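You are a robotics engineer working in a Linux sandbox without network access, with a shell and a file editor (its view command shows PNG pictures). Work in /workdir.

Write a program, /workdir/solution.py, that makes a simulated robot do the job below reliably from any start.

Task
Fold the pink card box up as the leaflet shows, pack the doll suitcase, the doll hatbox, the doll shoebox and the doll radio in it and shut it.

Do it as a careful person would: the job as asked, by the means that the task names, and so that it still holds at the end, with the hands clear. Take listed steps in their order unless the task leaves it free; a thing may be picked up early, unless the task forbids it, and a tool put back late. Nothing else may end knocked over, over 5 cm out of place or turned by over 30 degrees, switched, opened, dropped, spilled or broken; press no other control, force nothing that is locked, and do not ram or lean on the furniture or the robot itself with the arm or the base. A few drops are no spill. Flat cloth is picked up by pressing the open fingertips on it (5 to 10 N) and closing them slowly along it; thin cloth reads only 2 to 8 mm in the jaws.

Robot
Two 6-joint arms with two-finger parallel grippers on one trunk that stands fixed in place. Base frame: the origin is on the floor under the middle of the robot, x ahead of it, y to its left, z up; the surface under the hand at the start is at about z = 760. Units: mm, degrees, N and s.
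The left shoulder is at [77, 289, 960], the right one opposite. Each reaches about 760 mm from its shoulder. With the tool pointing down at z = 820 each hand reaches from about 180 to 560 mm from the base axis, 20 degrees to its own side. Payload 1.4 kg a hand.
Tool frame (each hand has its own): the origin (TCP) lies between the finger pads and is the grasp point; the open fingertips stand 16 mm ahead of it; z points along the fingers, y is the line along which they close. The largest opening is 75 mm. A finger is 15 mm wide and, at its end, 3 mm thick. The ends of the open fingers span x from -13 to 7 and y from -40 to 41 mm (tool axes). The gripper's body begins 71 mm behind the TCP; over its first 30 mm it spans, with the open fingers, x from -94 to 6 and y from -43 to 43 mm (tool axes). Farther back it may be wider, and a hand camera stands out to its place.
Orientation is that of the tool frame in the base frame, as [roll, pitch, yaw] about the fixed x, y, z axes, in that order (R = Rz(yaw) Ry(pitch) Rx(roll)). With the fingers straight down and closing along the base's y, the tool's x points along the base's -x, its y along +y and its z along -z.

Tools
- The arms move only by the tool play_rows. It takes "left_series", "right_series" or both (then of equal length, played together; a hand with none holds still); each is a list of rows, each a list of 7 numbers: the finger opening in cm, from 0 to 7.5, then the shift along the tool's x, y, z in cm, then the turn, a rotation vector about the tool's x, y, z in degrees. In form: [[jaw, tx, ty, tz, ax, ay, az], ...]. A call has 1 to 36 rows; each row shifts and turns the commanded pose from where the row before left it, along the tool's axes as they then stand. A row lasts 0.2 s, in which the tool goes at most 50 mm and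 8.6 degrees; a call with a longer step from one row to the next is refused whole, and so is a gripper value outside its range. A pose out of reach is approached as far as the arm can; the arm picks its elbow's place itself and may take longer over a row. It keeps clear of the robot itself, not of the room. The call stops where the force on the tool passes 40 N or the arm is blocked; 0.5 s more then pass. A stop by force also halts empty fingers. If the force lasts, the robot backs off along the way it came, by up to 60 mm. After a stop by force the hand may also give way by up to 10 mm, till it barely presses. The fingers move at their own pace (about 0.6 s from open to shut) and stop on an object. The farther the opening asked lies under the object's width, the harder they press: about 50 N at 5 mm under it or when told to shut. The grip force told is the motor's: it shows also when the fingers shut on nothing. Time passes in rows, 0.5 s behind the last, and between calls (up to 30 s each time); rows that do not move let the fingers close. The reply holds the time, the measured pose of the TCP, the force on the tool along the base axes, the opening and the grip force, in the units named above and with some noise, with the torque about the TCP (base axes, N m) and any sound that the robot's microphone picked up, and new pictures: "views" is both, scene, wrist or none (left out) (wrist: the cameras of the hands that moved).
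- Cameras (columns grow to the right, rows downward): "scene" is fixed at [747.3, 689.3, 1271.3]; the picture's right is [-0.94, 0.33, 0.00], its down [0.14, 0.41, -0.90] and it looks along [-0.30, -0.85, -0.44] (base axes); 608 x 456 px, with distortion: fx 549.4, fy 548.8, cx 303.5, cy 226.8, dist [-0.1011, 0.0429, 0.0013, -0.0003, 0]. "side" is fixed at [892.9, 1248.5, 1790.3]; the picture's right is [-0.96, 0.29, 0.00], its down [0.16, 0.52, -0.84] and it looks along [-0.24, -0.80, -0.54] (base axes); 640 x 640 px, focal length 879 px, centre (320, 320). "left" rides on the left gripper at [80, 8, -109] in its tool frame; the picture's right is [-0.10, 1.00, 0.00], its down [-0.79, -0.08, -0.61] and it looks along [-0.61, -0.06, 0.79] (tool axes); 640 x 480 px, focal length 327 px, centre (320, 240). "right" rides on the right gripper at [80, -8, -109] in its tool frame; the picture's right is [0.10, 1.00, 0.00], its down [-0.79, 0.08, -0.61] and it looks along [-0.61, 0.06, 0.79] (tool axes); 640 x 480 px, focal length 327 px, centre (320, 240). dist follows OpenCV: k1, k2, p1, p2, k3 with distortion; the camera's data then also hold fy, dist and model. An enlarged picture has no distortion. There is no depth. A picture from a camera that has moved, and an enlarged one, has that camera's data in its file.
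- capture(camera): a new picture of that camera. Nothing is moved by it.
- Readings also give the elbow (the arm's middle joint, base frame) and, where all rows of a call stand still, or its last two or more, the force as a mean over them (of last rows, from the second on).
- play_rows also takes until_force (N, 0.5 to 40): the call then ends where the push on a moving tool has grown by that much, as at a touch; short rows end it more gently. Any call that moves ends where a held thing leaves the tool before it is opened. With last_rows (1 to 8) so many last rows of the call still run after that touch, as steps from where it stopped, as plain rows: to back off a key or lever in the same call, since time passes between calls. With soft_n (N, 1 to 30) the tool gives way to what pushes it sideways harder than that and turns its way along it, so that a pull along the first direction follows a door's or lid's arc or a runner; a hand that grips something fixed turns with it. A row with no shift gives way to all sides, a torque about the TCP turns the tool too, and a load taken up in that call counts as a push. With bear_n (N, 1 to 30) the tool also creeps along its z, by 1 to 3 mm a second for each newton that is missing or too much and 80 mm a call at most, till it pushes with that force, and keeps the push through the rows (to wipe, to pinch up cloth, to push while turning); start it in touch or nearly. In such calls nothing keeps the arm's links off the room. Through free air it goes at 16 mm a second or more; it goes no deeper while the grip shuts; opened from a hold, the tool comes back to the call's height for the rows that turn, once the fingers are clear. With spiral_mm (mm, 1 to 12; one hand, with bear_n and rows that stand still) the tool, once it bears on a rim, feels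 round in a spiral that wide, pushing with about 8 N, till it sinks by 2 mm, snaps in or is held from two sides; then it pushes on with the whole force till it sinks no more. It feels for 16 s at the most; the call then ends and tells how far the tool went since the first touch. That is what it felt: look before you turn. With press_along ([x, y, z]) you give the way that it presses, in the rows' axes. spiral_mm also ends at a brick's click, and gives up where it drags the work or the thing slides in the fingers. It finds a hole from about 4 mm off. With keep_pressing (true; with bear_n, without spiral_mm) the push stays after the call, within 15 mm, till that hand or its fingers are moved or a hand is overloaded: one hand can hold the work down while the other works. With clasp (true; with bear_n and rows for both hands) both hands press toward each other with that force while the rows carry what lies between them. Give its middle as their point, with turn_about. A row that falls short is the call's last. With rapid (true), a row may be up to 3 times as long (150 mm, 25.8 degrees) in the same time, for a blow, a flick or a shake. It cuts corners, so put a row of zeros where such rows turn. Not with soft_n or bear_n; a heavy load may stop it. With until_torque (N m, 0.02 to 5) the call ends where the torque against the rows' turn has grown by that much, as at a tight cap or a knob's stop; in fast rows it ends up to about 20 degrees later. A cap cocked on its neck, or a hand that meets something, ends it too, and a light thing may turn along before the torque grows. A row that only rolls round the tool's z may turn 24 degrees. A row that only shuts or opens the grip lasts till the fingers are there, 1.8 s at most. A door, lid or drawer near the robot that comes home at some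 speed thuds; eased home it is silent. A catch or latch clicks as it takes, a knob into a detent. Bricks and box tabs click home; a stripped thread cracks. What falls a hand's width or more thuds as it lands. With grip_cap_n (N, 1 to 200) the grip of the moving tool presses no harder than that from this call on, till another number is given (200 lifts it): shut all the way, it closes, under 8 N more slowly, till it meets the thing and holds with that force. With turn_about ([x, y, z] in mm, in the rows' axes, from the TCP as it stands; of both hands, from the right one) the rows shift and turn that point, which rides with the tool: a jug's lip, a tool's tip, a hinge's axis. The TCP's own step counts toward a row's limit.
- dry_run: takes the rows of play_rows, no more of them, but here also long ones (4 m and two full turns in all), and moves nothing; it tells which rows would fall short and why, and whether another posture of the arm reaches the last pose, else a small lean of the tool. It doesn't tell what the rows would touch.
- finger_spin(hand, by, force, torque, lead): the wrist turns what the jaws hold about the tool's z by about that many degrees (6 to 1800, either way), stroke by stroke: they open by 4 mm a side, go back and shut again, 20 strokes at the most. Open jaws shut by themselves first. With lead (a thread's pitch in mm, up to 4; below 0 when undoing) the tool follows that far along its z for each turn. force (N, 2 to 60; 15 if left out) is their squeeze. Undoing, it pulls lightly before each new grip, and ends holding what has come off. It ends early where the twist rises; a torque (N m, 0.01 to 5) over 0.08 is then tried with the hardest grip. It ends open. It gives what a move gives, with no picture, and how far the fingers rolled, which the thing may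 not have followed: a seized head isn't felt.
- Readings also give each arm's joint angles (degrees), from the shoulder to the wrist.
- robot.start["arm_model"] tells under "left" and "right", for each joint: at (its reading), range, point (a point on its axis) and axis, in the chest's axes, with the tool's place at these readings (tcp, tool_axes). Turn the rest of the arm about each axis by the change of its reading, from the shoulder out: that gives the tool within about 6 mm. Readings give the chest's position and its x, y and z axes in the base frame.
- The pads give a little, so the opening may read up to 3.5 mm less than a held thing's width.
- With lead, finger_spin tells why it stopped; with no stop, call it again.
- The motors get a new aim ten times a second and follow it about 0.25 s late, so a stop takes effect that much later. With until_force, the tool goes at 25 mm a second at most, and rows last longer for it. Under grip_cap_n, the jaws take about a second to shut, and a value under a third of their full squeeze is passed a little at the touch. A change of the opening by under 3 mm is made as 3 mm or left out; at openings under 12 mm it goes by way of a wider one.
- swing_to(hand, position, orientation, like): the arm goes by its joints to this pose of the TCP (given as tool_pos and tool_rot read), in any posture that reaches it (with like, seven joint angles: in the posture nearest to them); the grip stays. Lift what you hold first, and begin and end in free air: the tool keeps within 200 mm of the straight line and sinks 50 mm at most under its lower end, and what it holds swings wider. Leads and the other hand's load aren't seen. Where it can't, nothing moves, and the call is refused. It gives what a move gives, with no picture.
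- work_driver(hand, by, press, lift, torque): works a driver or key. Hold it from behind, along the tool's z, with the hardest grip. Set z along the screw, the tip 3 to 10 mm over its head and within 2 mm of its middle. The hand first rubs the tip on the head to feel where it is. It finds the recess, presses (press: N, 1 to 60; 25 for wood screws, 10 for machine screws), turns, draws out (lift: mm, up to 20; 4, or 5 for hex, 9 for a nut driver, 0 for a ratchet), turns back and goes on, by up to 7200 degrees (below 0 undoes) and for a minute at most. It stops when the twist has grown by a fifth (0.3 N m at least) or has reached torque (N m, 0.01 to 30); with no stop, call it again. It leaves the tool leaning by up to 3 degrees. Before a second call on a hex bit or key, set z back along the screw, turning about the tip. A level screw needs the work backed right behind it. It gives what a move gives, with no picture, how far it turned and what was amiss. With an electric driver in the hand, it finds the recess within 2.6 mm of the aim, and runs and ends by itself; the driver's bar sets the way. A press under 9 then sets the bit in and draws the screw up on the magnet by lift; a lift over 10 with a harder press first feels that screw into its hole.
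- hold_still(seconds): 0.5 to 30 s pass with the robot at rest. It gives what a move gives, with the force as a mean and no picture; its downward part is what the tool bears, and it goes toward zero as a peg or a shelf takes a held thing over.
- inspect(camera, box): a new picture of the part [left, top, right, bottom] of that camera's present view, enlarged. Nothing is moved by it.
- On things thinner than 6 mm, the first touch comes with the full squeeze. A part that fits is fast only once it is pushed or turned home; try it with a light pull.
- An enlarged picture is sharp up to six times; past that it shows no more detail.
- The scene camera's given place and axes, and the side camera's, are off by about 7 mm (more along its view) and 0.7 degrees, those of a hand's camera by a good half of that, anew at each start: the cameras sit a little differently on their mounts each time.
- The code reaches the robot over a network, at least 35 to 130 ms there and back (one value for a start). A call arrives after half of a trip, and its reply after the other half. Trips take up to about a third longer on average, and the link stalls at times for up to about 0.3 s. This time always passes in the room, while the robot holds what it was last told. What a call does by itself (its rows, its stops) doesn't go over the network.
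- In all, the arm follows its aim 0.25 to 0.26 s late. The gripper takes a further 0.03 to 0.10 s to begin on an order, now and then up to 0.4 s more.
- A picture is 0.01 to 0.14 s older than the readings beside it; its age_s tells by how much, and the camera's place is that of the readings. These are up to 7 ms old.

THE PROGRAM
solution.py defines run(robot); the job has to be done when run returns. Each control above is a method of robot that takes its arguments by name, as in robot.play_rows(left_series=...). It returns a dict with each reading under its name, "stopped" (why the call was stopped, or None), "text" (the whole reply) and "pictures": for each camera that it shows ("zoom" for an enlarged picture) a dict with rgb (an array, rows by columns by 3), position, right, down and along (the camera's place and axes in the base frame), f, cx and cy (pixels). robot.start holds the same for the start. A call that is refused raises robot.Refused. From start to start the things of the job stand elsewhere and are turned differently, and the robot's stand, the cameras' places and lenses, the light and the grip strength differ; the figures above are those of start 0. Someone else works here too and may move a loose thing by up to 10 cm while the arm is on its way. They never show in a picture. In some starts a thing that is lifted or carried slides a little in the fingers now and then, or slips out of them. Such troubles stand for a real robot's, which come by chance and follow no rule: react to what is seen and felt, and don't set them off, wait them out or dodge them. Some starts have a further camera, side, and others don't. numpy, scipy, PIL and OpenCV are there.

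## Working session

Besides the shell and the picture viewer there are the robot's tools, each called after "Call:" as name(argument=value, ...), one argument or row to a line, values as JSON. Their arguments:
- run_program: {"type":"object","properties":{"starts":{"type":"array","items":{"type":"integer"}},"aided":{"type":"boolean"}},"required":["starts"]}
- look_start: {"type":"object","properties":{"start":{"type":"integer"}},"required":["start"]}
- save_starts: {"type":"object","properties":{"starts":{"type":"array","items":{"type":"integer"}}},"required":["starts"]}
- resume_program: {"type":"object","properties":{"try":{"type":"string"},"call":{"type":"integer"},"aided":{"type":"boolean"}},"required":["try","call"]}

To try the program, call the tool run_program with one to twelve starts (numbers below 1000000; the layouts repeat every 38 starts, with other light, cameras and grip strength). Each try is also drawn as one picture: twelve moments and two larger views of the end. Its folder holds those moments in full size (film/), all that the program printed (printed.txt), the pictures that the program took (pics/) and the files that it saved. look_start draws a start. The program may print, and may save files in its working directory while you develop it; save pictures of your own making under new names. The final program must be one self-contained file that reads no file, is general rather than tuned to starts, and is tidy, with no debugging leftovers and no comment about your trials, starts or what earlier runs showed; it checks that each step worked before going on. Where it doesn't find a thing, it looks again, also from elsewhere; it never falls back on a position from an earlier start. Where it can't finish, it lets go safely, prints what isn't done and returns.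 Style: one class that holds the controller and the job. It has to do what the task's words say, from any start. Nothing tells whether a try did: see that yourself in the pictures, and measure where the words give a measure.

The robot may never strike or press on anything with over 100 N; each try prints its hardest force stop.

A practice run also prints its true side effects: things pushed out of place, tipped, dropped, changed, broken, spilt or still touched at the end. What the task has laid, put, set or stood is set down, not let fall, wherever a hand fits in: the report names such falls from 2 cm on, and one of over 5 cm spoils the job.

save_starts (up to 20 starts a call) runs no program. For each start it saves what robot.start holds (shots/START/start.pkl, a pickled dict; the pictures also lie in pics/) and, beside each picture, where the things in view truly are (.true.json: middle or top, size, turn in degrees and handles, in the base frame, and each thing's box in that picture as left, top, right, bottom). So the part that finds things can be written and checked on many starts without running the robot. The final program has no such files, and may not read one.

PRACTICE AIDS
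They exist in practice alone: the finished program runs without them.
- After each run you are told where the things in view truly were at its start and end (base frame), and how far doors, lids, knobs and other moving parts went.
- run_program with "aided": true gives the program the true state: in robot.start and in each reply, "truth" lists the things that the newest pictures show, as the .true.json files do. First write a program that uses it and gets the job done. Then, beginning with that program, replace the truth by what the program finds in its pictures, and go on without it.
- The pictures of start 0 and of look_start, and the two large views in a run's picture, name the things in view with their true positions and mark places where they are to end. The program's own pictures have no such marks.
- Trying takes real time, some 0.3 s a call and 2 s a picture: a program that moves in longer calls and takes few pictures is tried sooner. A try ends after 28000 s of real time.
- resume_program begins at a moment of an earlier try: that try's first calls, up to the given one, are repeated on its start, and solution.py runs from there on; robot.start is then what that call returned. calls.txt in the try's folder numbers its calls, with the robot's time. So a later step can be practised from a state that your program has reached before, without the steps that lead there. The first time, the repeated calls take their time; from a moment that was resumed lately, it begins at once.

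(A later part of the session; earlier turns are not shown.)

```bash
cd /workdir/src; cat c_job.py
```

```text
    # ------------------------------------------------------------ choosing poses

    def options(self, hand, move, count):
        """The best of a move's variants that this hand can do: their numbers, joint readings and merits."""
        q, room = self.joints(hand, move.places, move.axes)
        room = room.min(1)
        merit, reached = move.merit + .3 * np.minimum(room, 18), np.nonzero(room > 5)[0]
        for failed in self.failed[hand]:
            merit -= 7 * np.exp(-((q[:, 1] - failed) ** 2).sum(1) / 40 ** 2)
        for k, load in getattr(move, 'loads', {}).items():
            extra = self.push(hand, q[reached, k], load)
            give = shift_by(hand, q[reached, k], extra) / GIVE
            merit[reached] -= 12 * np.maximum(give - .8, 0)
            room[reached] *= (give < 1.3) & (joint_room(q[reached, k] + extra) > 2)
        order, slacks = np.argsort(self.random.normal(size=len(room)) * (1 + count / 50) - merit), np.full(len(room), 8.)
        order, found = order[room[order] > 5], np.zeros(0, int)
        for first in range(0, min(len(order), 1500), 4 * count):
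            keep = order[first:first + 4 * count]
            for k, (jaw, shape) in enumerate(zip(move.jaws, move.shapes)):
                if len(keep):
                    gaps = self.gaps(hand, q[keep, k], jaw, shape, skip=('arm', *move.skip))
                    slack = np.min([gap for name, gap in gaps.items() if name not in move.touch], 0)
                    slacks[keep] = np.minimum(slacks[keep], slack)
                    keep = keep[(slack > 1.5) & (np.min(list(gaps.values()), 0) > -3)]
            for k, load in getattr(move, 'loads', {}).items():
                keep = keep[self.beam_gap(hand, q[keep, k] + self.push(hand, q[keep, k], load)) > 4]
            found = np.r_[found, keep]
            if len(found) >= count:
                break
        merit += .5 * (slacks - 8)
        found = found[np.argsort(-merit[found])][:count]
        return found, q[found], merit[found]

    def pins(self, region):
        """A move in which the shut fingers come down between two corners, on flat card or on the front wall's top."""
        axes, merit = self.prods(Y, -8, 25, 9000)[::3] if region == RIM else (self.leans(50, 2500), 0)
        spots = np.c_[self.random.uniform(*region, (len(axes), 2)), np.full(len(axes), 51. if region == RIM else 3.)]
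        tips = foremost(axes, -Z) + np.outer(-2 * np.sign(axes[:, 2, 1]), Y)
        under = [name for name in NAMES if panel_gap(self.shape(), name, spots).min() < 5 and (region == RIM or abs(self.angle(name)) < 20)]
        merit = merit - .1 * acos(-axes[:, 2, 2]) * (region != RIM) - .02 * np.linalg.norm(spots[:, :2] - np.mean(region, 0), axis=1)
        return SimpleNamespace(places=(spots - apply(axes, tips))[:, None] + [30 * Z, 0 * Z], axes=axes[:, None].repeat(2, 1),
                               merit=merit, jaws=[0, 0], touch=('table', *under), skip=(), spot=spots, tip=tips)

    def holds(self, move):
        """Ways to hold the box down during a move."""
        shapes = [self.shape(), *move.shapes[::-max(1, len(move.shapes) // 5)]]
        keys, ways = np.minimum(range(len(shapes)), 1), [self.pins(move.region)]
        if self.hold and np.array_equal(np.clip(self.hold.spot[:2], *move.region), self.hold.spot[:2]):
            ways.insert(0, varied(self.hold, merit=np.array([6.]), places=self.hold.places[None], axes=self.hold.axes[None], kept=True))
        return [varied(way, places=way.places[:, keys], axes=way.axes[:, keys], shapes=shapes, jaws=0 * keys, loads={1: move.press})
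                for way in ways]

    def card_clear(self, poses, move):
        """For each pose of the box, whether the card that a move raises stays clear of the things around."""
        points, now = np.array([card_points(shape) for shape in move.shapes[::-2]]), card_points(self.shape())
        points = points[points[..., 2] > now[:, 2] + 12][::3]
        return (self.field[cells(in_room(poses, points))] > 0).all(1)

    def choose(self, moves, busy=None):
        """The best hand and variant among some moves, its joint readings, and the other hand's hold if one is needed.
        A busy hand stays where it is."""
        choices, pools, best = [], {}, (-np.inf,)
        for move in moves:
            move.axes = np.broadcast_to(move.axes, move.places.shape + (3,))
            for hand in sorted(set(getattr(move, 'hands', SIDE)) - {busy}) * int(self.card_clear(self.x[None, BOX], move)[0]):
                choices += [(merit, hand, move, number, q) for number, q, merit in zip(*self.options(hand, move, 24))]
        for merit, hand, move, number, q in sorted(choices, key=lambda choice: -choice[0]):
            if not hasattr(move, 'region'):
                if not busy or self.apart(hand, q, max(move.jaws), self.reading(busy), 0).min() > 5:
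                    return hand, variant(move, number), q, None
                continue
            other = OTHER[hand]
            if (other, id(move)) not in pools:
                ways = [way for way in self.holds(move) if getattr(way, 'hand', other) == other]
                pools[other, id(move)] = [(way, *self.options(other, way, 200 // len(ways))) for way in ways]
            for way, held, held_q, held_merit in pools[other, id(move)]:
                both = merit + held_merit + 4
                if hasattr(move, 'out'):
                    both -= .06 * abs(np.cross(np.reshape(way.spot, (-1, 3))[held] - move.places[number, 1], move.out)[:, 2])
                alone, rest = both.copy(), np.nonzero(both > best[0] + 1)[0]
                poses = [(k, q[k]) for k in (0, *range(len(q) - 1, 0, -2))] + \
                        [(k, q[k] + self.push(hand, q[k], load)) for k, load in getattr(move, 'loads', {}).items() if k == 1]
                for k, pose in poses:
                    if len(rest):
                        apart = self.apart(hand, pose, move.jaws[k], held_q[rest, min(k, 1)], 0)
                        both[rest] = np.minimum(both[rest], alone[rest] - 4 + .2 * apart)
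                        rest = rest[(apart > 5) & (both[rest] > best[0])]
                if len(rest):
                    hold = self.hold if hasattr(way, 'kept') else varied(variant(way, held[rest[both[rest].argmax()]]), hand=other)
                    best = both[rest].max(), hand, variant(move, number), q, hold
        if len(best) == 1:
            raise OutOfReach('no pose of the arms reaches the place')
        return best[1:]

    def arrange(self, moves, busy=None):
        """Chooses a hand and a variant among some moves, holds the box with the other hand if the move asks for
        that, and brings the hand to the move's first pose."""
        hand, move, q, hold = self.choose(moves, busy)
        self.failed[hand].append(q[1])
        ends = {hand: (q[0], move.jaws[0])}
        if hold is None or hold is not self.hold:
            self.unpin()
            if hold:
                ends[hold.hand] = self.joints(hold.hand, hold.places[0], hold.axes[0])[0], hold.jaws[0]
                self.failed[hold.hand].append(ends[hold.hand][0])
            elif not busy and self.apart(hand, q, 75, self.reading(OTHER[hand]), 75).min() < 25:
                ends[OTHER[hand]] = PARK, self.jaw[OTHER[hand]]
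        self.bring(ends)
        if not busy:
            self.confirm()
        if hold:
            self.pin(hold, move.press)
        return hand, move

    def confirm(self):
        pose = self.x[BOX]
        self.look()
        if (abs(self.x[BOX] - pose) > [9, 9, 4]).any():
            raise Moved('the box has moved')

    def bring(self, ends, margin=10):
        """Takes the hands to their joint readings and openings, one after the other, parking one if it is in the way."""
        orders = [[(hand, *ends[hand]) for hand in order] for order in permutations(ends)]
        parked = {hand: (hand, PARK, self.jaw[hand]) for hand in ends}
        orders += [[parked[order[-1][0]], *order] for order in orders] + \
                  [[parked[step[0]] for step in order] + order for order in orders if len(order) > 1]
        for tries, order in product((0, 60, 400), orders):
            state, ways = {hand: (self.reading(hand), self.opening(hand)) for hand in SIDE}, []
            for hand, end, jaw in order:
                ways.append(self.way_between(hand, state[hand][0], end, max(jaw, state[hand][1]), margin, state[OTHER[hand]], tries))
                state[hand] = end, jaw
                if ways[-1] is None:
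                    break
            else:
                for (hand, _, jaw), way in zip(order, ways):
                    self.travel(hand, way, jaw)
                return
        raise Trouble('the arms find no free way')

    def pin(self, hold, press):
        """Presses the box on the table with a force."""
        hand, place, tip = hold.hand, hold.places[1], hold.tip
        if not self.hold:
            self.follow(hand, [place + 8 * Z, place - Z, place - Z, place - Z], hold.axes[1], forces=[0 * Z, -2 * Z, press * Z * .6, press], tip=tip, step=6)
        if np.linalg.norm(self.force[hand] - press) > 1:
            self.follow(hand, self.tool(hand, self.goal[hand])[0], forces=press, tip=tip)
        self.hold = hold

    def unpin(self):
        hold, self.hold = self.hold, None
        if hold:
            place = self.tool(hold.hand, self.goal[hold.hand])[0]
            self.follow(hold.hand, [place, place + 33 * Z], tip=hold.tip, step=9)



    # ------------------------------------------------------------ folding

    def upright(self, across, lean, pitch=35, count=1500):
        """Tool axes whose fingers close along a level direction and lean toward it, and the finger on that side."""
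        side = self.random.choice([-1., 1.], count)
        y = np.outer(side, across)
        pitches = self.random.uniform(-pitch, pitch, count)
        axes = about(np.cross(Z, across), self.random.uniform(*lean, count)) @ about(across, pitches) @ \
            np.stack([np.cross(y, -Z), y, 0 * y - Z], -1)
        return axes, side, -.1 * abs(pitches)

    def edge_stroke(self, name, length, along, top, region, press=0, back=30):
        """A move in which the outer finger's pad leads a panel's free edge from the table up and over. Then it goes back
        beyond the upright; from 27 mm on, the inner finger draws the panel with it."""
        _, point, axis, *_ = PANELS[name]
        out, angles = np.cross(Z, axis), np.r_[0, 0, np.linspace(np.clip(self.angle(name), 8, 60), 78, 6), 90, 103, 120, 135, 150, 176]
        angles = np.r_[angles[angles < top - 4], top]
        axes, side, merit = self.upright(out, (4, 8))
        jaws = np.interp(angles, [45, 90], [60, 30])
        tips = foremost(axes, -Z)[:, None] + np.multiply.outer(np.outer(side, jaws / 2), Y)
        shift = self.random.uniform(*along, len(axes))
        radial, normal = (np.outer(f(angles), out) + np.outer(g(angles), Z) for f, g in ((cos, sin), (sin, lambda a: -cos(a))))
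        path = point + 1.5 * normal + radial * np.where(angles < 82, length, length - 11)[:, None] \
            - np.outer(np.where(angles < 82, np.minimum(length * sin(angles), 7 + angles / 10), 0), Z + .1 * out)
        path[:2] += [5 * out + 30 * Z, 5 * out]
        return SimpleNamespace(places=path + np.outer(shift, abs(axis))[:, None] - apply(axes[:, None], tips), axes=axes[:, None],
                               jaws=jaws, tips=tips, shapes=[self.shape()] * 2 + [self.shape(**{name: a}) for a in angles[2:]],
                               merit=merit - .03 * abs(shift - np.mean(along)), touch=('table', PANELS[name][0], 'base'),
                               skip=[other for other in NAMES if name in carriers(other)], angles=angles[2:], out=out, length=length,
                               name=name, region=region, press=TORQUE / length * out - 27 * Z, squash=press, back=back,
                               loads={1: -3 * TORQUE / length * out, -1: -.8 * press * Z})

    def break_crease(self, hand, move, force):
        """Lifts a panel that lies flat by the friction of a fingertip on its edge, so that it stays ajar."""
        out, tip, length, angle = move.out, move.tips[0], move.length, 0
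        self.follow(hand, move.places[1] - [0 * Z, Z], move.axes[1], forces=[0 * Z, -2.5 * Z], tip=tip, step=5)
        self.follow(hand, self.stay(hand), forces=-force * out - 2 * Z, tip=tip)
        start, hinge = self.stay(hand), self.point(hand, tip) - length * out
        for goal in range(12, 80, 9):
            ahead, along, normal = about(np.cross(out, Z), np.array([goal, angle + 4, angle + 94])) @ out
            self.follow(hand, start + length * (ahead - out), forces=TORQUE / length * min(angle / 14 + .5, 1) * normal - force * along, tip=tip, step=2)
            spoke = self.point(hand, tip) - hinge
            angle = atan2(spoke[2], spoke @ out)
            if angle > 34 or spoke @ along < length - 12:
                break
        self.follow(hand, [self.stay(hand) + 6 * Z, move.places[0] + 20 * Z + 4 * out], move.axes[1], tip=tip, step=6)

    def squash(self, hand, move):
        """Presses a panel that leans inward as far down as it goes, by force and not by way."""
        tip, axes = move.tips[-1], move.axes[-1]
        for share in (.3, .5, .75, 1, 1, 1):
            spoke = self.point(hand, tip) - PANELS[move.name][1]
            angle = 90 + atan2(-spoke @ move.out, spoke[2])
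            spot = self.point(hand, tip) + (move.length - 14 - np.hypot(spoke @ move.out, spoke[2])) * (cos(angle) * move.out + sin(angle) * Z)
            slant = min(angle + 20, 170)
            self.follow(hand, spot - axes @ tip, axes, forces=max(share * move.squash, 8) * (cos(slant) * Z - sin(slant) * move.out), tip=tip)
            if angle > 168:
                break

    def fold_flat(self, moves, tries):
        """Pushes a panel up from the table and over, and lets it come back."""
        hand, move = self.arrange(moves)
        force, tip = TORQUE / move.length, move.tips[6]
        if self.angle(move.name) < 3.5:
            self.break_crease(hand, move, (3 + .5 * tries) * force)
            self.look(**{move.name: 8})
            if self.angle(move.name) < 3.5:
                return
        self.pin(self.hold, -22 * Z)
        self.follow(hand, move.places[1] - [0 * Z, Z], move.axes[1], forces=[0 * Z, -Z], tip=tip, step=6)
        inward = force * np.interp(move.angles, [15, 45, 80, 135], [2.1, 1.8, 1.1, 1])
        upward = force * np.interp(move.angles, [0, 15, 40, 90, 135], [0, .45, .4, 0, -1.3])
        forces, rest = np.outer(upward, Z) - np.outer(inward, move.out), self.angle(move.name)
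        if rest > 30:
            forces *= np.clip((move.angles - rest) / (.6 * rest + 30), .1, 1)[:, None]
        if move.squash:
            self.follow(hand, move.places[2:11], jaws=move.jaws[2:11], forces=forces[:9], tip=tip, step=3)
            with suppress(Stopped):
                self.squash(hand, move)
        else:
            self.follow(hand, move.places[2:6], jaws=move.jaws[2:6], forces=forces[:4], tip=tip, step=3)
< truncated lines 239-650 >
...], step=8)
            self.spot(name, hand)
            raise Trouble(f'the fingers missed the {name}')
        try:
            self.follow(hand, [places[1] + 20 * Z, places[0]], step=7)
            self.bring({hand: (q[0], 0)}, margin=20)
            self.confirm()
            set_down(move.places, move.axes)
        except Trouble:
            if holding():
                places, axes = pick()
                self.bring({hand: (self.joints(hand, places[0], axes)[0], 0)}, margin=20)
                set_down(places, axes)
            else:
                self.fallen.add(name)
                self.withdraw()
                self.seek(name)
            raise
        self.fallen.discard(name)
        self.put(name, move.foot, move.yaw)
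        self.spot(name, hand)

    # ------------------------------------------------------------ making room

    def wall_grips(self, shapes):
        """Moves in which a hand takes the box by a wall that stands, and goes with it through these shapes."""
        walls = [('sideL', [(-128, -35), (-128, 35)], X, ()), ('sideR', [(128, -35), (128, 35)], -X, ()),
                 ('front', [(-60, -106), (60, -106)], Y, ('top', 'inner', 'earL', 'earR'))]
        return [self.grip(name, spots, inward, (-65, 65), shapes, skip=(name, *more))
                for name, spots, inward, more in walls if self.angle(name) > 70]

    def within_reach(self, poses, moves, count=90):
        """For each hand and pose of the box, roughly how many variants of these moves it can do."""
        found = {hand: np.zeros(len(poses)) for hand in SIDE}
        for move in moves:
            keep, axes = self.random.permutation(len(move.merit))[:8 * count], np.broadcast_to(move.axes, move.places.shape + (3,))
            keys = np.unique(np.linspace(1, len(move.jaws) - 1, 4).round().astype(int))
            for k in keys:
                balls = hand_balls(round(move.jaws[k]))
                centres = move.places[keep, k, None] + balls[:, :3] @ np.swapaxes(axes[keep, k], 1, 2)
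                gaps = self.card_gaps(centres, balls[:, 3] + LOOSE[:len(balls)], move.shapes[k], move.skip)
                keep = keep[np.min([gap + 4.5 * (name in move.touch) for name, gap in gaps.items()], 0) > 1.5]
            places, axes = move.places[keep[:count]], axes[keep[:count]]
            for hand in getattr(move, 'hands', SIDE):
                pose, number = np.indices((len(poses), len(places))).reshape(2, -1)
                for k in keys:
                    turns = about(Z, poses[:, 2])[pose]
                    place, tool = apply(turns, places[number, k]) + np.c_[poses[pose, :2], 0 * pose + TABLE], turns @ axes[number, k]
                    good = inverse(hand, place, tool)[1] > 9
                    for *centre, radius in BULK:
                        good[good] = self.field[cells(place[good] + tool[good] @ centre)] > radius
                    pose, number = pose[good], number[good]
                found[hand] += np.bincount(pose, np.exp(.25 * move.merit[keep[number]]), len(poses))
        return found

    def chances(self, poses, moves):
        """For each pose of the box, a rough chance that the arms can do one of these moves."""
        def chance(count):
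            return count / (count + 1.5)

        if not moves or hasattr(moves[0], 'anywhere'):
            return np.ones(len(poses))
        moving = self.within_reach(poses, moves)
        if not hasattr(moves[0], 'region'):
            return chance(moving['left'] + moving['right'])
        holding = self.within_reach(poses, self.holds(moves[0]), 50)
        return np.max([chance(moving[hand]) * chance(holding[OTHER[hand]]) for hand in SIDE], 0) * self.card_clear(poses, moves[0])

    def tilt(self):
        """With its front wall up, the box is slid on its front edge, so that the lid clears low things."""
        return 7 * (self.angle('front') > 70)

    def ways(self):
        """A lattice of poses of the box, what it costs to slide it to each, and each one's room."""
        points, lifted = card_points(self.shape()), card_points(tilted(self.shape(), self.tilt()))
        middle = (points.max(0) + points.min(0)) / 2 * [1, 1, 0]
        steps = np.stack(np.meshgrid(np.arange(-16, 17) * 18., np.arange(-16, 17) * 18., np.arange(36) * 10., indexing='ij'), -1)
        poses = (self.x[BOX] + steps).reshape(-1, 3)
        poses[:, :2] += (about(Z, self.x[2]) @ middle - about(Z, poses[:, 2]) @ middle)[:, :2]
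        origin = np.ravel_multi_index((16, 16, 0), steps.shape[:3])
        room, near = np.full(len(poses), -1.), np.arange(len(poses))
        hits = (self.room_gaps(in_room(self.x[None, BOX], lifted)) == 0).sum()
        for every in (23, 5, 1):
            near = near[(self.field[cells(in_room(poses[near], lifted[::every]))] == 0).sum(1) <= hits]
        gaps = self.room_gaps(in_room(poses[near], lifted))
        near, gaps = near[(gaps == 0).sum(1) <= hits], gaps[(gaps == 0).sum(1) <= hits]
        feet = in_room(poses[near], np.c_[PANELS['base'][3] * .8, np.zeros(4)])
        room[near] = np.minimum(gaps.min(1) - (gaps == 0).sum(1), self.table[cells(feet[..., :2])].min(1))
        grips = sum(self.within_reach(poses[near], self.wall_grips([]), 40).values())
        toll = np.full(len(poses), np.inf)
        toll[near] = (np.maximum(22 - room[near], 0) / 5) ** 3 + 12 / (grips + .01)
        toll, cost = toll.reshape(steps.shape[:3]), np.full(steps.shape[:3], np.inf)
        cost.flat[origin], strides = 0, np.linalg.norm(np.indices((3, 3, 3)) - 1, axis=0)
        for _ in range(45):
            cost = np.minimum(cost, ndimage.grey_erosion(cost, structure=-strides, mode='wrap') + toll)
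        return poses, cost

    def make_room(self, groups):
        """Slides the box to a pose in which a step of the first group can be done, and as many later steps as may be."""
        self.unpin()
        poses, cost = self.ways()
        near = np.nonzero((cost.ravel() < 900) & (cost.ravel() > 0))[0]
        points = in_room(poses[near], card_points(self.shape()))
        room = np.minimum(self.room_gaps(points).min(1), self.table[cells(points[..., :2])].min(1) + 15)
        merit, chance, job = np.minimum(room, 30) / 15 - cost.flat[near] / 60, np.minimum(room / 8, 1), self.supposing()
        for group in groups:
            keep = np.argsort(-merit - 6 * chance)[:1200]
            near, merit, chance = near[keep], merit[keep], chance[keep]
            if chance.max(initial=0) < .05:
                break
            for rank, row in enumerate(-np.sort([-job.chances(poses[near], step.moves(job)) for step in group], 0)):
                chance = chance * row
                merit = merit + chance + (np.log(chance + 1e-9) if group is groups[0] and rank == 0 else 0)
            job = job.supposing(**{name: angle for step in group for name, angle in step.after.items()})
        best = 0, None
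        for _ in range(min(10, len(near))):
            node = near[merit.argmax()]
            best = max(best, (self.supposing(poses[node]).steps_in_reach(groups), node), key=lambda pair: pair[0])
            if best[0] >= min(sum(map(len, groups)), (chance > .3).sum() * 99 + len(groups[0])):
                break
            merit -= 3 * np.exp(-(((poses[near] - poses[node]) / [40, 40, 15]) ** 2).sum(1))
        if not best[0]:
            raise Trouble('the box has no place where the arms reach it')
        self.slide(poses[self.way_back(cost, best[1])])

    def steps_in_reach(self, groups):
        """How many steps can be done in a row where the box stands."""
        job, count = self, 0
        for group in groups:
            able = [job.can(step) for step in group]
            count += sum(able)
            if not all(able):
                break
            job = job.supposing(**{name: angle for step in group for name, angle in step.after.items()})
        return count

    def can(self, step):
        try:
            return bool(self.choose(step.moves(self)))
        except OutOfReach:
            return False

    @staticmethod
    def way_back(cost, node):
        """The lattice's poses on the cheapest way to one of them."""
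        way, moves = [node], np.indices((3, 3, 3)).reshape(3, -1) - 1
        while cost.flat[way[0]] > 0:
            around = np.ravel_multi_index(np.array(np.unravel_index(way[0], cost.shape))[:, None] + moves, cost.shape, mode='wrap')
            way.insert(0, around[np.where(around == way[0], np.inf, cost.flat[around] + np.linalg.norm(moves, axis=0)).argmin()])
        return way[1:]

    def shift_box(self, pose):
        """Takes it that the box has come to a pose, with the items in it."""
        frames = {name: self.item_frame(name) for name in self.items if self.packed(name)}
        self.x[BOX] = pose
        for name, (axes, foot) in frames.items():
            self.put(name, foot, atan2(axes[1, 0], axes[0, 0]))

    def slide(self, poses):
        """Slides the box through poses on the table, as far as one grip goes at a time."""
        while len(poses):
            (axes, origin), frames = self.box_frame(), self.shape()
            steps = [(np.eye(3), 0 * Z)] + [(axes.T @ new, (place - origin) @ axes) for new, place in map(self.box_frame, poses)]

            def grips(count):
                shapes = [(step, tilted(frames, self.tilt())) for step in steps[:count + 1]] + [(steps[count], frames)]
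                return self.wall_grips([(swing @ turns, shifts @ swing.T + shift) for (swing, shift), (turns, shifts) in shapes])

            reached = [np.cumprod(self.joints(hand, move.places[:500], move.axes[:500])[1] > 9, 1).sum(1) - 3
                       for move in grips(len(poses)) for hand in SIDE]
            for count in range(np.clip(np.sort(np.ravel(reached))[-15], 1, len(poses)), 0, -1):
                try:
                    hand, move = self.arrange(grips(count))
                    break
                except OutOfReach:
                    continue
            else:
                raise Trouble('no hand can slide the box on')
            self.take(hand, move)
            self.follow(hand, move.places[2:], move.axes[2:], step=8)
            self.shift_box(poses[count - 1])
            poses = poses[count:]
            self.let_go(hand)
            self.doubt(BOX, [8, 8, 3])
            self.look()

    # ------------------------------------------------------------ the job

    def steps(self):
        """The job, in groups of steps. The steps of a group may be taken in any order."""
        def fold(name, least, rest, moves, action, **more):
            def done():
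                step.passed = self.angle(name) >= (.75 * least if step.passed else least)
                return step.passed

            step = SimpleNamespace(**dict(name=name, done=done, after={name: rest}, moves=moves, action=action, tries=0, passed=False) | more)
            return step

        def side(name):
            return fold(name, 76, 90, lambda job: [job.edge_stroke(name, 48.1, (-40, 40), 176, MIDDLE, 32)], self.fold_flat)

        def ear(name):
            return fold(name, 78, 90, lambda job: [job.ear_move(name)], self.fold_ear)

        def wing(name, left, right):
            return fold(name, 86, 95, lambda job: [job.edge_stroke(name, 40, (182, 220), 176, ((left, 150), (right, 225)), 15, 8)],
                        self.fold_flat)

        def pack(name):
            return SimpleNamespace(name=name, done=lambda: self.packed(name) and name not in self.fallen, after={},
                                   moves=lambda job: job.pack_moves(name), action=self.carry, tries=0)

        front = fold('front', 4, 8, lambda job: job.tipping_moves(42 + 8 * front.tries), self.break_front)
        roll = fold('inner', 75, 90, lambda job: [job.roll_move()], self.roll_front, after=dict(front=90, top=90, inner=90))
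        tabs = fold('tabs', 0, 0, lambda job: [job.tab_move()], self.press_tabs, after={}, done=lambda: self.clicks > 1)
        flap = fold('flap', 42, 55, lambda job: [job.edge_stroke('flap', 40.3, (-40, 40), 108 + 8 * flap.tries, ((-45, 125), (45, 190)))],
                    self.fold_flat)
        back = fold('back', 14, 28, lambda job: job.back_moves(), self.break_back)
        lid = fold('lid', 84, 90, lambda job: [job.lid_move()], self.shut_lid)
        return [[side('sideL'), side('sideR')], [ear('rearL'), ear('rearR'), ear('earL'), ear('earR')], [front], [roll], [tabs],
                [wing('wingL', -25, 70), wing('wingR', -70, 25), flap], [back], [pack(name) for name in ITEMS], [lid]]

    def advance(self, groups):
        """Takes a step of the first group, or moves the box so that one can be taken."""
        for step in 3 * sorted(groups[0], key=lambda step: step.tries):
            if step.tries == 4:
                raise GivenUp(f'the {step.name} did not come right')
            with suppress(OutOfReach):
                self.trace('STEP', step.name)
                step.action(step.moves(self), step.tries)
                step.tries += 1
                if step.done():
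                    self.failed = {hand: [] for hand in SIDE}
                return
        self.make_room(groups)

    def withdraw(self):
        """Lets go and lifts the hands off the work."""
        hold, self.hold = self.hold, None
        for hand in sorted(SIDE, key=lambda hand: bool(hold) and hand == hold.hand):
            if self.tool(hand)[0][2] < 90:
                with suppress(Stopped):
                    self.follow(hand, self.stay(hand))
                    place, axes = self.tool(hand)
                    if not hold or hand != hold.hand:
                        self.clamp(hand, min(self.opening(hand) + 18, 75))
                    self.follow(hand, [place + 12 * (Z - axes[:, 2]), place + 60 * Z - 25 * axes[:, 2]], step=7)

    def work(self):
        """Takes the steps until all are done. One that has come undone is taken again."""
        def to_do():
            return [left for group in groups if (left := [step for step in group if not step.done()])]

        groups, troubles = [], 0
        try:
            self.look_around()
            groups = self.steps()
            for _ in range(70):
                if not to_do() or troubles > 8:
                    break
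                try:
                    self.advance(to_do())
                except Trouble as trouble:
                    print(trouble)
                    troubles += not isinstance(trouble, Moved)
                    self.withdraw()
                    self.look()
        except (GivenUp, Trouble) as trouble:
            print(trouble)
            self.withdraw()
        with suppress(Trouble):
            self.unpin()
            self.bring({hand: (PARK, 75) for hand in SIDE})
        left = [step.name for group in to_do() for step in group] if groups else ['everything']
        print('not done: ' + ', '.join(left) if left else 'the box is folded, packed and shut')
```

```bash
cd /workdir/src; sed -n 236,460p c_job.py
```

```text
                self.squash(hand, move)
        else:
            self.follow(hand, move.places[2:6], jaws=move.jaws[2:6], forces=forces[:4], tip=tip, step=3)
            self.lead(hand, move.places[6:], .7 * forces[4:], tip, move.jaws[6:])
        clear = move.places[8] + move.back * move.out
        self.follow(hand, [*move.places[:7:-1], clear, clear + 30 * Z], move.axes[1], tip=tip, step=7)
        self.look(**{move.name: 90 if move.squash else 55})

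    def lead(self, hand, places, forces, tip, jaws=None, offset=0, along_force=False):
        """Leads the tool through places against a load that is only roughly known. Gives the offset that it took."""
        axes = self.tool(hand, self.goal[hand])[1]
        for k, (place, force) in enumerate(zip(places, forces)):
            for _ in range(3):
                self.follow(hand, place + offset, jaws=None if jaws is None else jaws[k], forces=force, tip=tip, step=3)
                miss = place + axes @ tip - self.point(hand, tip)
                if along_force:
                    miss = unit(force) * (miss @ unit(force))
                self.trace('miss', miss)
                offset = offset + .8 * np.clip(miss, -10, 10)
                if np.linalg.norm(miss) < (3 if k == len(places) - 1 else 8):
                    break
        return offset

    def grip(self, name, spots, inward, slant, shapes, count=2500, opening=36, pivot=0, **more):
        """A move in which the fingers come over a panel's edge, take it by its faces and go with it through these shapes.
        The panel may do up to a share of its turning as a pivot between the pads."""
        k, side = NUMBER[name], self.random.choice([-1., 1.], count)
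        slants, share = self.random.uniform(*slant, count), self.random.random(count)
        y, z = np.outer(side, Z), apply(about(Z, slants), inward)
        axes = np.stack([np.cross(y, z), y, z], -1)
        places = np.c_[spots[0] + np.outer(share, np.subtract(spots[1], spots[0])), np.full(count, 1.5)]
        shapes = [self.shape()] * 2 + shapes
        turns, shifts = np.array([s[0][k] for s in shapes]), np.array([s[1][k] for s in shapes])
        places = places[:, None] - np.eye(len(shapes))[0, :, None] * 45 * z[:, None]
        slip = pivot * self.random.random(count)
        swings = turn(np.multiply.outer(-slip, turn_of(turns @ turns[0].T))) @ turns if pivot else turns
        return SimpleNamespace(**dict(
            places=apply(turns, places) + shifts, axes=swings @ axes[:, None], jaws=[opening] * 2 + [3] * (len(shapes) - 2),
            shapes=shapes, side=side, merit=-.06 * abs(slants - np.mean(slant)) - 2 * abs(share - .5) - 3 * slip, touch=(), skip=(name,)) | more)

    def take(self, hand, move, force=200):
        self.follow(hand, move.places[1], move.axes[1], step=7)
        return self.clamp(hand, 0, force)

    def let_go(self, hand, opening=36, way=45):
        place, axes = self.tool(hand, self.goal[hand])
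        self.clamp(hand, opening)
        self.follow(hand, place - way * axes[:, 2], step=8)

    def tipping_moves(self, top):
        """Moves that tip the rest of the blank up by a side, while its front wall is held down."""
        shapes = [self.shape('front', front=a) for a in np.linspace(0, top, 5)[1:]]
        return [self.grip(name, [(s * 131, 15), (s * 131, 50)], -s * X, (-45, 45), shapes, region=((-22, -92), (22, -83)), press=-22 * Z)
                for name, s in (('sideL', -1), ('sideR', 1))]

    def break_front(self, moves, _):
        """Bends the front wall's crease, so that the wall stays ajar."""
        hand, move = self.arrange(moves)
        self.take(hand, move)
        self.follow(hand, move.places[2:], move.axes[2:], forces=2.5 * move.axes[2:] @ move.axes[1].T @ Z, step=6)
        self.follow(hand, move.places[-2:0:-1], move.axes[-2:0:-1], step=8)
        self.let_go(hand)
        self.unpin()
        self.look(front=8)

    def touching(self, name, spots, shapes, axes, side=0):
        """Where a fingertip is when its finger just touches a panel's outer face, over these spots of the panel and
        in these shapes, and the points of the panel that it touches. Side names the finger, or is 0 for both."""
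        balls, k = hand_balls(0), NUMBER[name]
        finger = balls[(balls[:, 3] == 0) & (balls[:, 2] > -46), :3] - TIP
        mine = np.outer(np.broadcast_to(side, len(axes)), finger[:, 1]) >= 0
        axes, tips, contacts = np.broadcast_to(axes, (len(axes), len(shapes), 3, 3)), [], []
        for i, ((x, y, gap), (turns, shifts)) in enumerate(zip(spots, shapes)):
            flat = finger @ np.swapaxes(axes[:, i], 1, 2) @ turns[k] + [x, y, 0]
            first = np.where((outside(name, flat) < 0) & mine, flat[..., 2], -99).argmax(1)
            contacts.append(flat[np.arange(len(flat)), first])
            tips.append(turns[k] @ [x, y, 0] + shifts[k] - np.outer(contacts[-1][:, 2] + gap, turns[k][:, 2]))
        return np.stack(tips, 1), np.stack(contacts, 1)

    def ear_move(self, name):
        """A move that swings an ear in and pinches it on its side. Unless the other ear props the side, it is
        pushed near its foot, or the side would tip in and the ear's corner catch on the floor."""
        (sx, sy), wall, start = np.sign(PANELS[name][3][0]), PANELS[name][0], min(self.angle(name), 70)
        propped = max(self.angle(ear + name[-1]) for ear in ('ear', 'rear') if ear != name[:-1]) > 70
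        angles = np.r_[start, start, [a for a in (-20, 5, 30, 55, 80, 105, 130, 155, 180) if a > start + 5]]
        heights = np.interp(angles, [80, 130], [28 if propped else 18, 33])
        spots = np.c_[sx * (96.5 + heights), sy * np.interp(angles, [55, 130], [114, 104]), np.r_[12, 12, 0 * angles[3:], -6]]
        shapes = [self.shape(**{name: a, wall: np.interp(a, [30, 105], [88, 92])}) for a in angles]
        axes, side, merit = self.upright(-sx * X, (0, 0), 45, 2000)
        twist = self.random.uniform(-1, 1, (len(axes), 3)) * [20, 25, 50] * self.random.random((len(axes), 1))
        axes = turn(twist[:, None] * np.interp(angles, [30, 105], [1, 0])[:, None]) @ axes[:, None]
        tips, contacts = self.touching(name, spots, shapes, axes, side)
        high, far = (abs(contacts[..., :2]) - [96.5, 68.3]).T
        tipping = (high / np.maximum(far, 1))[(angles > 0) & (angles < 100)].mean(0)
        merit = .6 * merit - (4 if propped else 20) * tipping - .02 * np.linalg.norm(twist, axis=1)
        jaws = np.clip(98 - sx * tips[..., 0] + np.interp(angles, [30, 55, 80, 180], [-50, -20, 12, -4]), 0, 75)
        places = tips - apply(axes, finger_tip(side[:, None], jaws))
        places[:, 0] += (68 - heights[0]) * Z
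        forces = 2 * np.c_[-sx * cos(angles), -sy * sin(angles), 0 * angles] * (angles < 170)[:, None]
        return SimpleNamespace(places=places, axes=axes, openings=jaws, jaws=np.median(jaws, 0), shapes=shapes, merit=merit,
                               touch=(wall,), skip=(name,), forces=forces, name=name, propped=propped,
                               region=((-70, -100), (70, 110)), press=-16 * Z)

    def fold_ear(self, moves, _):
        """Folds an ear so far that it springs back to square."""
        hand, move = self.arrange(moves)
        self.follow(hand, move.places[1], move.axes[1], move.openings[1], step=9)
        self.follow(hand, move.places[2:], move.axes[2:], move.openings[2:], move.forces[2:], step=6)
        place = move.places[-1] * [0, 1, 1] + np.sign(move.places[-1, 0]) * (89 if move.propped else 96) * X
        self.follow(hand, [place, place + 36 * Z], jaws=12, step=6)
        self.look(**{move.name: 90})

    def steer(self, hand, move, keys):
        """Follows some of a move's poses one by one, and learns how much of its forces the card really takes."""
        forces, share = move.forces, 1
        for k in keys:
            self.follow(hand, move.places[k], move.axes[k], move.jaws[k], share * forces[k], step=5)
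            (place, axes), (goal, goal_axes) = self.tool(hand), self.tool(hand, self.goal[hand])
            aside, aside_axes = self.tool(hand, self.goal[hand] + self.push(hand, self.goal[hand], forces[k]))
            ahead, given = (forces[k] @ (p + a @ TIP - goal - goal_axes @ TIP) for p, a in ((place, axes), (aside, aside_axes)))
            share = np.clip(share - .8 * ahead / given, .5, 1.7)
            self.trace('share', share)

    def roll_move(self):
        """A move in which one fingertip stands the front wall up and rolls its top and the inner wall over the
        ears, while the other finger comes down outside the front wall. A wall that has been rolled before is
        stood up by the outer finger. A key holds the inner fingertip's y and z, the opening, the lean, three creases
        and the force along y and z."""
        axes, side, merit = self.upright(-Y, (-3, 3), 30)
        keys, curl = [], self.angle('top') + self.angle('inner')
        for a in np.linspace(min(self.angle('front') + .5 * curl * (curl < 50), 50), 88, 6):
            place = (-75.5 - 101.4 * cos(a), max(101.4 * sin(a) - np.interp(a, [40, 88], [13, 22]), 2), 0) if curl < 50 else \
                (-1 - 52 * cos(a), max(48 * sin(a) - 7, 2) + 15.6, 75)
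            keys.append((*place, 12, a, 0, 0, np.interp(a, [15, 45], [5.5, 2]) + 3 * (curl >= 50), np.interp(a, [15, 45, 88], [1.5, .6, 0])))
        for a, room, lean, jaw in ((25, -20, 14, 66), (45, 0, 16, 56), (65, 15, 18, 46), (85, 18, 20, 37), (105, 12, 20, 0), (118, 2, 14, 0)):
            top = min(a - 12, 90)
            y = -71 + 6.9 * sin(top) + 28 * sin(a) - (3.5 if a < 90 else 1.5) * cos(a)
            keys.append((y, 49.5 + 6.9 * cos(top) + 28 * cos(a) + 1.5 * sin(a), max(y + 73 + room, 0) / cos(lean), lean,
                         90, top, a - top, 5 * max(cos(a), 0), -np.interp(a, [85, 118], [5.5, 8]) * sin(a)))
            if curl >= 50 and a < 110:
                keys[-1] = (-73 + jaw * cos(lean), 57, jaw, lean, 90, 0, 0, 4, 0) if jaw else (-39, 47, 36, 18, 90, 0, 0, 3, -2)
        y, z, *rest = keys[0]
        keys = np.array([(y - 6, z + 35, *rest), (y - 6, z, *rest), *keys, (-39, 22, 34, 4, 90, 90, 48, 2, -8),
                         (-39, 5, 34, 0, 90, 90, 56, 2, -7), (-39, 75, 34, 0, 90, 90, 90, 0, 0)])
        axes = about(X, keys[:, 3]) @ axes[:, None]
        tips = foremost(axes[:, -1], -Z)[:, None] - np.multiply.outer(np.outer(side, keys[:, 2] / 2), Y)
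        shift = self.random.uniform(-45, 45, len(axes))
        places = np.c_[0 * keys[:, 0], keys[:, :2]] + np.outer(shift, X)[:, None] - apply(axes, tips)
        return SimpleNamespace(places=places, axes=axes, jaws=keys[:, 2], merit=merit - .05 * abs(shift), touch=('table',),
                               shapes=[self.shape(front=a, top=b, inner=c) for a, b, c in keys[:, 4:7]], skip=('front', 'top', 'inner'),
                               forces=np.c_[0 * keys[:, 0], keys[:, 7:]], seat=places[:, -1] - [0, 11.5, 75], loads={-2: -23 * Z},
                               region=((-70, 25), (70, 60)) if curl >= 50 else ((-70, 5), (70, 60)), press=-22 * Z)

    def roll_front(self, moves, _):
        """Rolls the front wall over the ears and seats its tabs."""
        hand, move = self.arrange(moves)
        self.follow(hand, move.places[1], move.axes[1], step=7)
        self.follow(hand, move.places[2:8], move.axes[2:8], move.jaws[2:8], move.forces[2:8], step=6)
        self.steer(hand, move, range(8, 13))
        self.follow(hand, move.places[13:16], move.axes[13:16], move.jaws[13:16], move.forces[13:16])
        self.seat_tabs(hand, move.seat)

    def seat_tabs(self, hand, seat):
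        """Pinches the inner wall against the front wall, draws it down with a light grip and presses on its top.
        At the seat the fingertips would stand on the table between the two."""
        for height in (14, 8, 18, 12):
            self.follow(hand, seat + [0, 8, height])
            self.trace('pinch', self.clamp(hand, 0))
            if self.opening(hand) < 11.3:
                break
            self.clamp(hand, 30)
        self.clamp(hand, 0)
        self.clamp(hand, 0, 12)
        with suppress(Stopped):
            self.follow(hand, [self.stay(hand)] * 3, forces=np.outer([-8, -16, -23], Z))
        self.follow(hand, self.stay(hand))
        self.clamp(hand, 28)
        self.follow(hand, seat + [[0, 2, 16], [0, 0, 70]], step=6)
        self.clamp(hand, 4)
        for force in (6, 12, 18):
            if self.clicks < 2:
                self.follow(hand, seat + [0, .5, 52], forces=-force * Z)
        self.follow(hand, [self.stay(hand), seat + 80 * Z], step=6)
        self.look(front=90, **dict(top=90, inner=90) if self.clicks > 1 else dict(top=70, inner=105))

    def tab_move(self):
        """A move in which the fingers come down on both sides of the rolled front wall."""
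        axes, _, merit = self.upright(-Y, (-3, 3), 30)
        shift = self.random.uniform(-40, 40, len(axes))
        seats = np.outer(shift, X) - 67.5 * Y - apply(axes, foremost(axes, -Z))
        return SimpleNamespace(places=seats[:, None] + [[0, 8, 80], [0, 8, 6]], axes=axes[:, None], jaws=[36, 36], shapes=[self.shape()] * 2,
                               seat=seats, loads={1: -23 * Z}, merit=merit - .05 * abs(shift), touch=('base',), skip=('front', 'top', 'inner', 'earL', 'earR'))

    def press_tabs(self, moves, _):
        hand, move = self.arrange(moves)
        self.seat_tabs(hand, move.seat)

    def prods(self, direction, least, best, count=4000):
        """Tool axes in which the shut fingers' tip goes ahead in a level direction, with the tip, the lean of the
        fingers' leading face and a merit."""
        axes, balls = self.leans(58, count), hand_balls(0)
        tips = foremost(axes, unit(direction - .5 * Z))
        above = (balls[(balls[:, 3] == 0) & (balls[:, 2] < -10), :3] - tips[:, None]) @ np.swapaxes(axes, 1, 2)
        lean = atan2(-above @ direction, above[..., 2]).min(1)
        good = (lean > least) & (above[..., 2].min(1) > 0)
        return axes[good], tips[good], lean[good], -.08 * abs(lean[good] - best) - .06 * acos(-axes[good, 2, 2])

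    def back_moves(self, top=88):
        """Moves that lift the lid by a wing."""
        shapes = [self.shape(back=a, lid=6) for a in np.linspace(self.angle('back'), top, 7)[1:]]
        return [self.grip(name, [(s * 117, 168), (s * 117, 205)], -s * X, (-50, 50), shapes, pivot=1, region=MIDDLE, press=-16 * Z)
                for name, s in (('wingL', -1), ('wingR', 1))]

    def break_back(self, moves, _):
        """Lifts the lid and lets it come back, so that it stays ajar."""
        hand, move = self.arrange(moves)
        self.take(hand, move, 12)
        self.follow(hand, move.places[2:], move.axes[2:], forces=[1.7 * turns[NUMBER['lid']][:, 2] for turns, _ in move.shapes[2:]], step=7)
        self.follow(hand, move.places[-2:3:-1], move.axes[-2:3:-1], step=8)
        self.let_go(hand)
        self.look(back=28, lid=2)

    def on_panel(self, name, y, gap=0., **creases):
        """A point over the middle of a panel's outer face, after changes of the creases."""
        turns, shifts = self.shape(**creases)
```

```bash
cd /workdir/src; sed -n 460,655p c_job.py
```

```text
        turns, shifts = self.shape(**creases)
        return turns[NUMBER[name]] @ [0, y, -gap] + shifts[NUMBER[name]]

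    def lid_move(self):
        """A move in which the shut fingertips go under the lid's end and lead it over, nearly shut."""
        axes, tips, lean, merit = self.prods(-Y, 5, 25, 9000)
        backs = np.linspace(self.angle('back'), 88, 5)
        back, lid, inward = np.array([(backs[0], self.angle('lid'), 22)] * 3 + [(a, max(self.angle('lid'), 10), 24) for a in backs[1:]] +
                                     [(90, 27, 32), (90, 40, 45), (90, 52, 58), (90, 62, 70)], float).T
        total = back + lid
        along, normal = np.c_[0 * back, cos(total), sin(total)], np.c_[0 * back, -sin(total), cos(total)]
        corner = 71.5 * Y + 1.5 * Z + 48 * np.c_[0 * back, cos(back), sin(back)] + 135.5 * along - 3.5 * normal
        corner[:2] += [(30 + 40 * max(cos(total[0] + self.angle('flap')), 0)) * Y + 15 * Z, 20 * Y]
        slope = np.minimum(lean[:, None], 90 - total)
        shift = self.random.uniform(-25, 25, len(axes))
        places = corner - inward[:, None] * np.stack([0 * slope, sin(slope), cos(slope)], -1) + (np.outer(shift, X) - apply(axes, tips))[:, None]
        return SimpleNamespace(places=places, axes=axes[:, None], tip=tips, jaws=0 * back, merit=merit - .04 * abs(shift),
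                               shapes=[self.shape(back=a, lid=b) for a, b in zip(back, lid)], touch=('lid', 'flap'), skip=(),
                               region=RIM, press=3 * Y - 13 * Z, forces=normal * (TORQUE / (135 - inward))[:, None])

    def tuck_move(self):
        """A move in which the upright fingers' face carries the flap's edge over the front wall."""
        axes, tips, lean, merit = (part[:2500] for part in self.prods(Y, 3, 10, 20000))
        rest = self.angle('flap')
        lid, flap = np.array([(62, rest)] * 3 + [(62, (2 * rest + 100) / 3), (63, (rest + 200) / 3), (65, 101)]).T
        shapes = [self.shape(back=89, lid=a, flap=b) for a, b in zip(lid, flap)]
        edges = np.array([self.on_panel('flap', 293.5, back=89, lid=a, flap=b) for a, b in zip(lid, flap)])
        edges[:2] += [-26 * Y + 15 * Z, -12 * Y]
        shift = self.random.uniform(-30, 30, len(axes))
        places = edges + (np.outer(shift, X) + 12 * (np.outer(np.tan(np.radians(lean)), Y) - Z) - apply(axes, tips))[:, None]
        turns = np.array([turns[NUMBER['flap']] for turns, _ in shapes])
        forces = .8 * TORQUE / 40 * ((flap - rest) / (104 - rest))[:, None] * turns[:, :, 2] - 1.5 * turns[:, :, 1]
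        return SimpleNamespace(places=places, axes=axes[:, None], tip=tips, jaws=0 * lid, shapes=shapes, forces=forces, lids=lid,
                               merit=merit - .04 * abs(shift) - .5 * np.maximum(lean - 16, 0), touch=('top', 'inner'), skip=('flap',))

    def shut_lid(self, moves, _):
        """One hand brings the lid over and presses on it. The other, which held the box until then, bends the
        flap in, so that it goes down behind the front wall. There it springs against the wall and holds the lid."""
        def on_lid(lid):
            return move.places[-1] + self.on_panel('lid', 185, back=90, lid=lid) - self.on_panel('lid', 185, back=90, lid=62)

        def pressing(lid, force):
            """The force on the lid that holds it against its crease and against a force on the flap's edge."""
            normal = self.shape(back=90, lid=lid)[0][NUMBER['lid']][:, 2]
            push = normal * (.9 * TORQUE + 110 * force[2] + 15 * force[1]) / 65
            return push - max(force[1] + push[1], 0) * Y

        hand, move = self.arrange(moves)
        self.follow(hand, move.places[1], move.axes[1], tip=move.tip, step=8)
        self.follow(hand, move.places[2:], forces=move.forces[2:], tip=move.tip, step=6)
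        if (move.places[-1] - self.tool(hand)[0]) @ unit(move.forces[-1]) > 20:
            self.follow(hand, move.places[-3::-1], tip=move.tip, step=6)
            raise Trouble('the lid catches on the walls')
        self.x[CREASES], hold, self.hold = self.angles(back=90, lid=62), self.hold, None
        self.follow(hold.hand, hold.places[1] + [0 * Z, 8 * Z - 4 * Y, 25 * Z - 50 * Y], tip=hold.tip, step=7)
        other, tuck = self.arrange([self.tuck_move()], busy=hand)
        self.look(back=90, lid=62)
        self.follow(other, tuck.places[1], tip=tuck.tip, step=6)
        offset = 0
        for place, force, lid in list(zip(tuck.places, tuck.forces, tuck.lids))[2:]:
            self.follow(other, place + offset, forces=force, tip=tuck.tip)
            self.follow(hand, on_lid(lid), forces=pressing(lid, force), tip=move.tip)
            offset = self.lead(other, [place], [force], tuck.tip, offset=offset)
        force = force + 1.5 * Z
        self.follow(other, place + offset - 2 * Z, forces=force, tip=tuck.tip)
        lower = self.lead(hand, [on_lid(72), on_lid(80)], [pressing(72, force), pressing(80, force)], move.tip, along_force=True)
        self.follow(other, [self.stay(other) + 8 * Z - 6 * Y, place + 30 * Z - 30 * Y], tip=tuck.tip, step=6)
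        self.lead(hand, [on_lid(91)], [pressing(91, 2 * Z)], move.tip, offset=lower / 2, along_force=True)
        self.follow(hand, [self.stay(hand), on_lid(90) + 50 * Z], tip=move.tip, step=6)
        self.look(back=90, lid=90, flap=90)

    # ------------------------------------------------------------ packing

    def item_frame(self, name):
        """An item's axes and the middle of its foot, in the box frame."""
        (axes, origin), pose = self.box_frame(), self.items[name]
        return about(Z, pose[2] - self.x[2]), (np.r_[pose[:2], TABLE + pose[3]] - origin) @ axes

    def put(self, name, foot, yaw):
        """Takes it that an item stands at a pose of the box frame."""
        self.items[name] = np.r_[in_room(self.x[None, BOX], foot[None])[0, 0, :2], yaw + self.x[2], foot[2]]

    def packed(self, name):
        axes, foot = self.item_frame(name)
        points = (item_outline(name) @ axes.T + foot)[:, :2]
        return abs(np.clip(points, *STOWAGE) - points).max() < 5

    def picks(self, name, steepest, count=4000):
        """Moves in which a hand takes an item from where it lies. Their grips are tool poses in the item's frame, once
        the fingers have turned it square."""
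        (axes, foot), size, moves = self.item_frame(name), ITEMS[name][0], []
        for yaw, width, length in ((0, size[1], size[0]), (90, size[0], size[1])):
            yaws = self.random.uniform(0, 360, count) if name == 'hatbox' else yaw + self.random.choice([0., 180.], count)
            pitches = self.random.uniform(-steepest, steepest, count)
            rolls, skews = (self.random.uniform(-most, most, count) * self.random.random(count) for most in (11, max(steepest - 45, 0)))
            tools = about(Z, yaws) @ about(Y, pitches) @ about(X, rolls) @ DOWN
            heights = 3.5 + abs(sin(rolls)) * (width / 2 + 12) - apply(tools, foremost(tools, -Z))[:, 2]
            grips, turns = apply(tools, [1, 0, -9]) * [1, 1, 0] + np.outer(heights, Z), axes @ about(Z, skews)
            places = apply(turns[:, None], np.stack([grips + 35 * (Z - tools[..., 2]), grips], 1)) + foot
            moves.append(SimpleNamespace(
                places=places, axes=(turns @ tools)[:, None].repeat(2, 1), jaws=[min(width + 30, 75)] * 2, shapes=[self.shape()] * 2,
                merit=-.08 * abs(pitches) - .2 * abs(rolls) - .15 * abs(skews) - max(width - 50, 0) / 3, touch=(), skip=(name, 'low things'),
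                grip=grips, tool=tools, skew=skews, width=width))
        return moves

    def lays(self, name, steepest, feet, yaws, merit, count=1500, **more):
        """Moves that set an item down at one of some poses of the box frame, in a grip that can take it up."""
        moves = []
        for pick, hand in product(self.picks(name, steepest), SIDE):
            numbers, _, merits = self.options(hand, pick, 60)
            if len(numbers) and len(feet):
                which, pose = self.random.integers(len(numbers), size=count), self.random.integers(len(feet), size=count)
                grips, tools, turns = pick.grip[numbers[which]], pick.tool[numbers[which]], about(Z, yaws[pose])
                places = (apply(turns, grips) + feet[pose])[:, None] + [68 * Z, 0 * Z]
                moves.append(varied(pick, places=places, axes=(turns @ tools)[:, None], jaws=[pick.width + 12] * 2, hands=[hand],
                                    merit=merits[which] + merit[pose], grip=grips, tool=tools, skew=pick.skew[numbers[which]],
                                    foot=feet[pose], yaw=yaws[pose], wide=pick.jaws[0], item=name, **more))
        return moves

    def fetch_moves(self, name, count=3000):
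        """Moves that bring an item from afar to a bare place on the table, where it can be taken from above."""
        axes, origin = self.box_frame()
        bare = (self.table > 35) & (self.room_gaps(GROUND + 25 * Z) > 12)
        places, far = GROUND[bare], AFAR[bare]
        feet = (places - origin) @ axes
        room = np.linalg.norm(feet[:, None, :2] - card_points(self.shape())[::4, :2], axis=2).min(1)
        keep = self.random.choice(np.nonzero(room > 60)[0], count)
        merit = .1 * np.minimum(room, 90) - .04 * np.maximum(far - 520, 0) + .1 * np.minimum(self.table[cells(places[:, :2])], 60)
        return self.lays(name, 78, feet[keep], self.random.uniform(0, 360, count), merit[keep], anywhere=True)

    def pack_moves(self, name, count=6000):
        """Moves that set an item down in a free corner of the box."""
        feet = np.c_[self.random.uniform(*STOWAGE + [[15], [-15]], (count, 2)), np.full(count, 3.5)]
        yaws = 90 * self.random.integers(4, size=count) + self.random.normal(0, 12 if name != 'hatbox' else 45, count)
        points = item_outline(name) @ about(Z, -yaws) + feet[:, None]
        walls = np.minimum(points[..., :2] - STOWAGE[0], STOWAGE[1] - points[..., :2]).min(1)
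        others = [self.item_gap(other, in_room(self.x[None, BOX], points)[0]).min(1) for other in self.items if other != name]
        others = np.min(others, 0)
        good = (walls.min(1) > 0) & (others > 7)
        merit = .3 * np.minimum(others, 14) - .2 * abs(walls - 5).sum(1)
        return self.lays(name, 45, feet[good], yaws[good], merit[good]) or self.fetch_moves(name)

    def spot(self, name, hand):
        """Looks for an item near where it should be, and then everywhere."""
        views = [self.view(self.shoot(hand))]
        if not any(self.fit_item(name, views, self.items[name], reach) for reach in (45, 130)):
            self.seek(name)
            raise Moved(f'the {name} was not in its place')

    def seek(self, name):
        pictures = []
        for count in (2, 4, 6):
            pictures += self.survey(count)
            if self.find_items([name], pictures):
                return
        raise GivenUp(f"the {name} isn't to be seen")

    def carry(self, moves, _):
        """Takes an item up and sets it down elsewhere."""
        hand, move, q, _ = self.choose(moves)
        name, pose = move.item, self.items[move.item]

        def pick():
            axes, foot = self.item_frame(name)
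            axes = axes @ about(Z, move.skew)
            return np.array([move.grip + 35 * (Z - move.tool[:, 2]), move.grip]) @ axes.T + foot, axes @ move.tool

        def holding():
            return abs(self.opening(hand) - move.width) < 9

        def set_down(places, axes):
            self.follow(hand, places, axes, step=6)
            self.clamp(hand, move.jaws[1])
            self.follow(hand, places[0], step=8)

        self.unpin()
        places, axes = pick()
        self.bring({hand: (self.joints(hand, places[0], axes)[0], move.wide), OTHER[hand]: (PARK, 75)})
        for _ in range(2):
            self.spot(name, hand)
            if (abs(self.items[name] - pose)[:3] > [20, 20, 15]).any():
                raise Moved(f'the {name} has moved')
            places, axes = pick()
            self.follow(hand, places[0], axes, step=6)
        offset = self.lead(hand, [.35 * places[0] + .65 * places[1]], [0 * Z], TIP)
        self.lead(hand, places[1:], [0 * Z], TIP, offset=offset)
        if self.tool(hand)[0][2] < places[1, 2] + 6:
            self.clamp(hand, 0, 14)
        if not holding():
            self.clamp(hand, min(self.opening(hand) + 8, 75))
            self.follow(hand, places[0], step=8)
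            self.spot(name, hand)
            raise Trouble(f'the fingers missed the {name}')
        try:
            self.follow(hand, [places[1] + 20 * Z, places[0]], step=7)
            self.bring({hand: (q[0], 0)}, margin=20)
```

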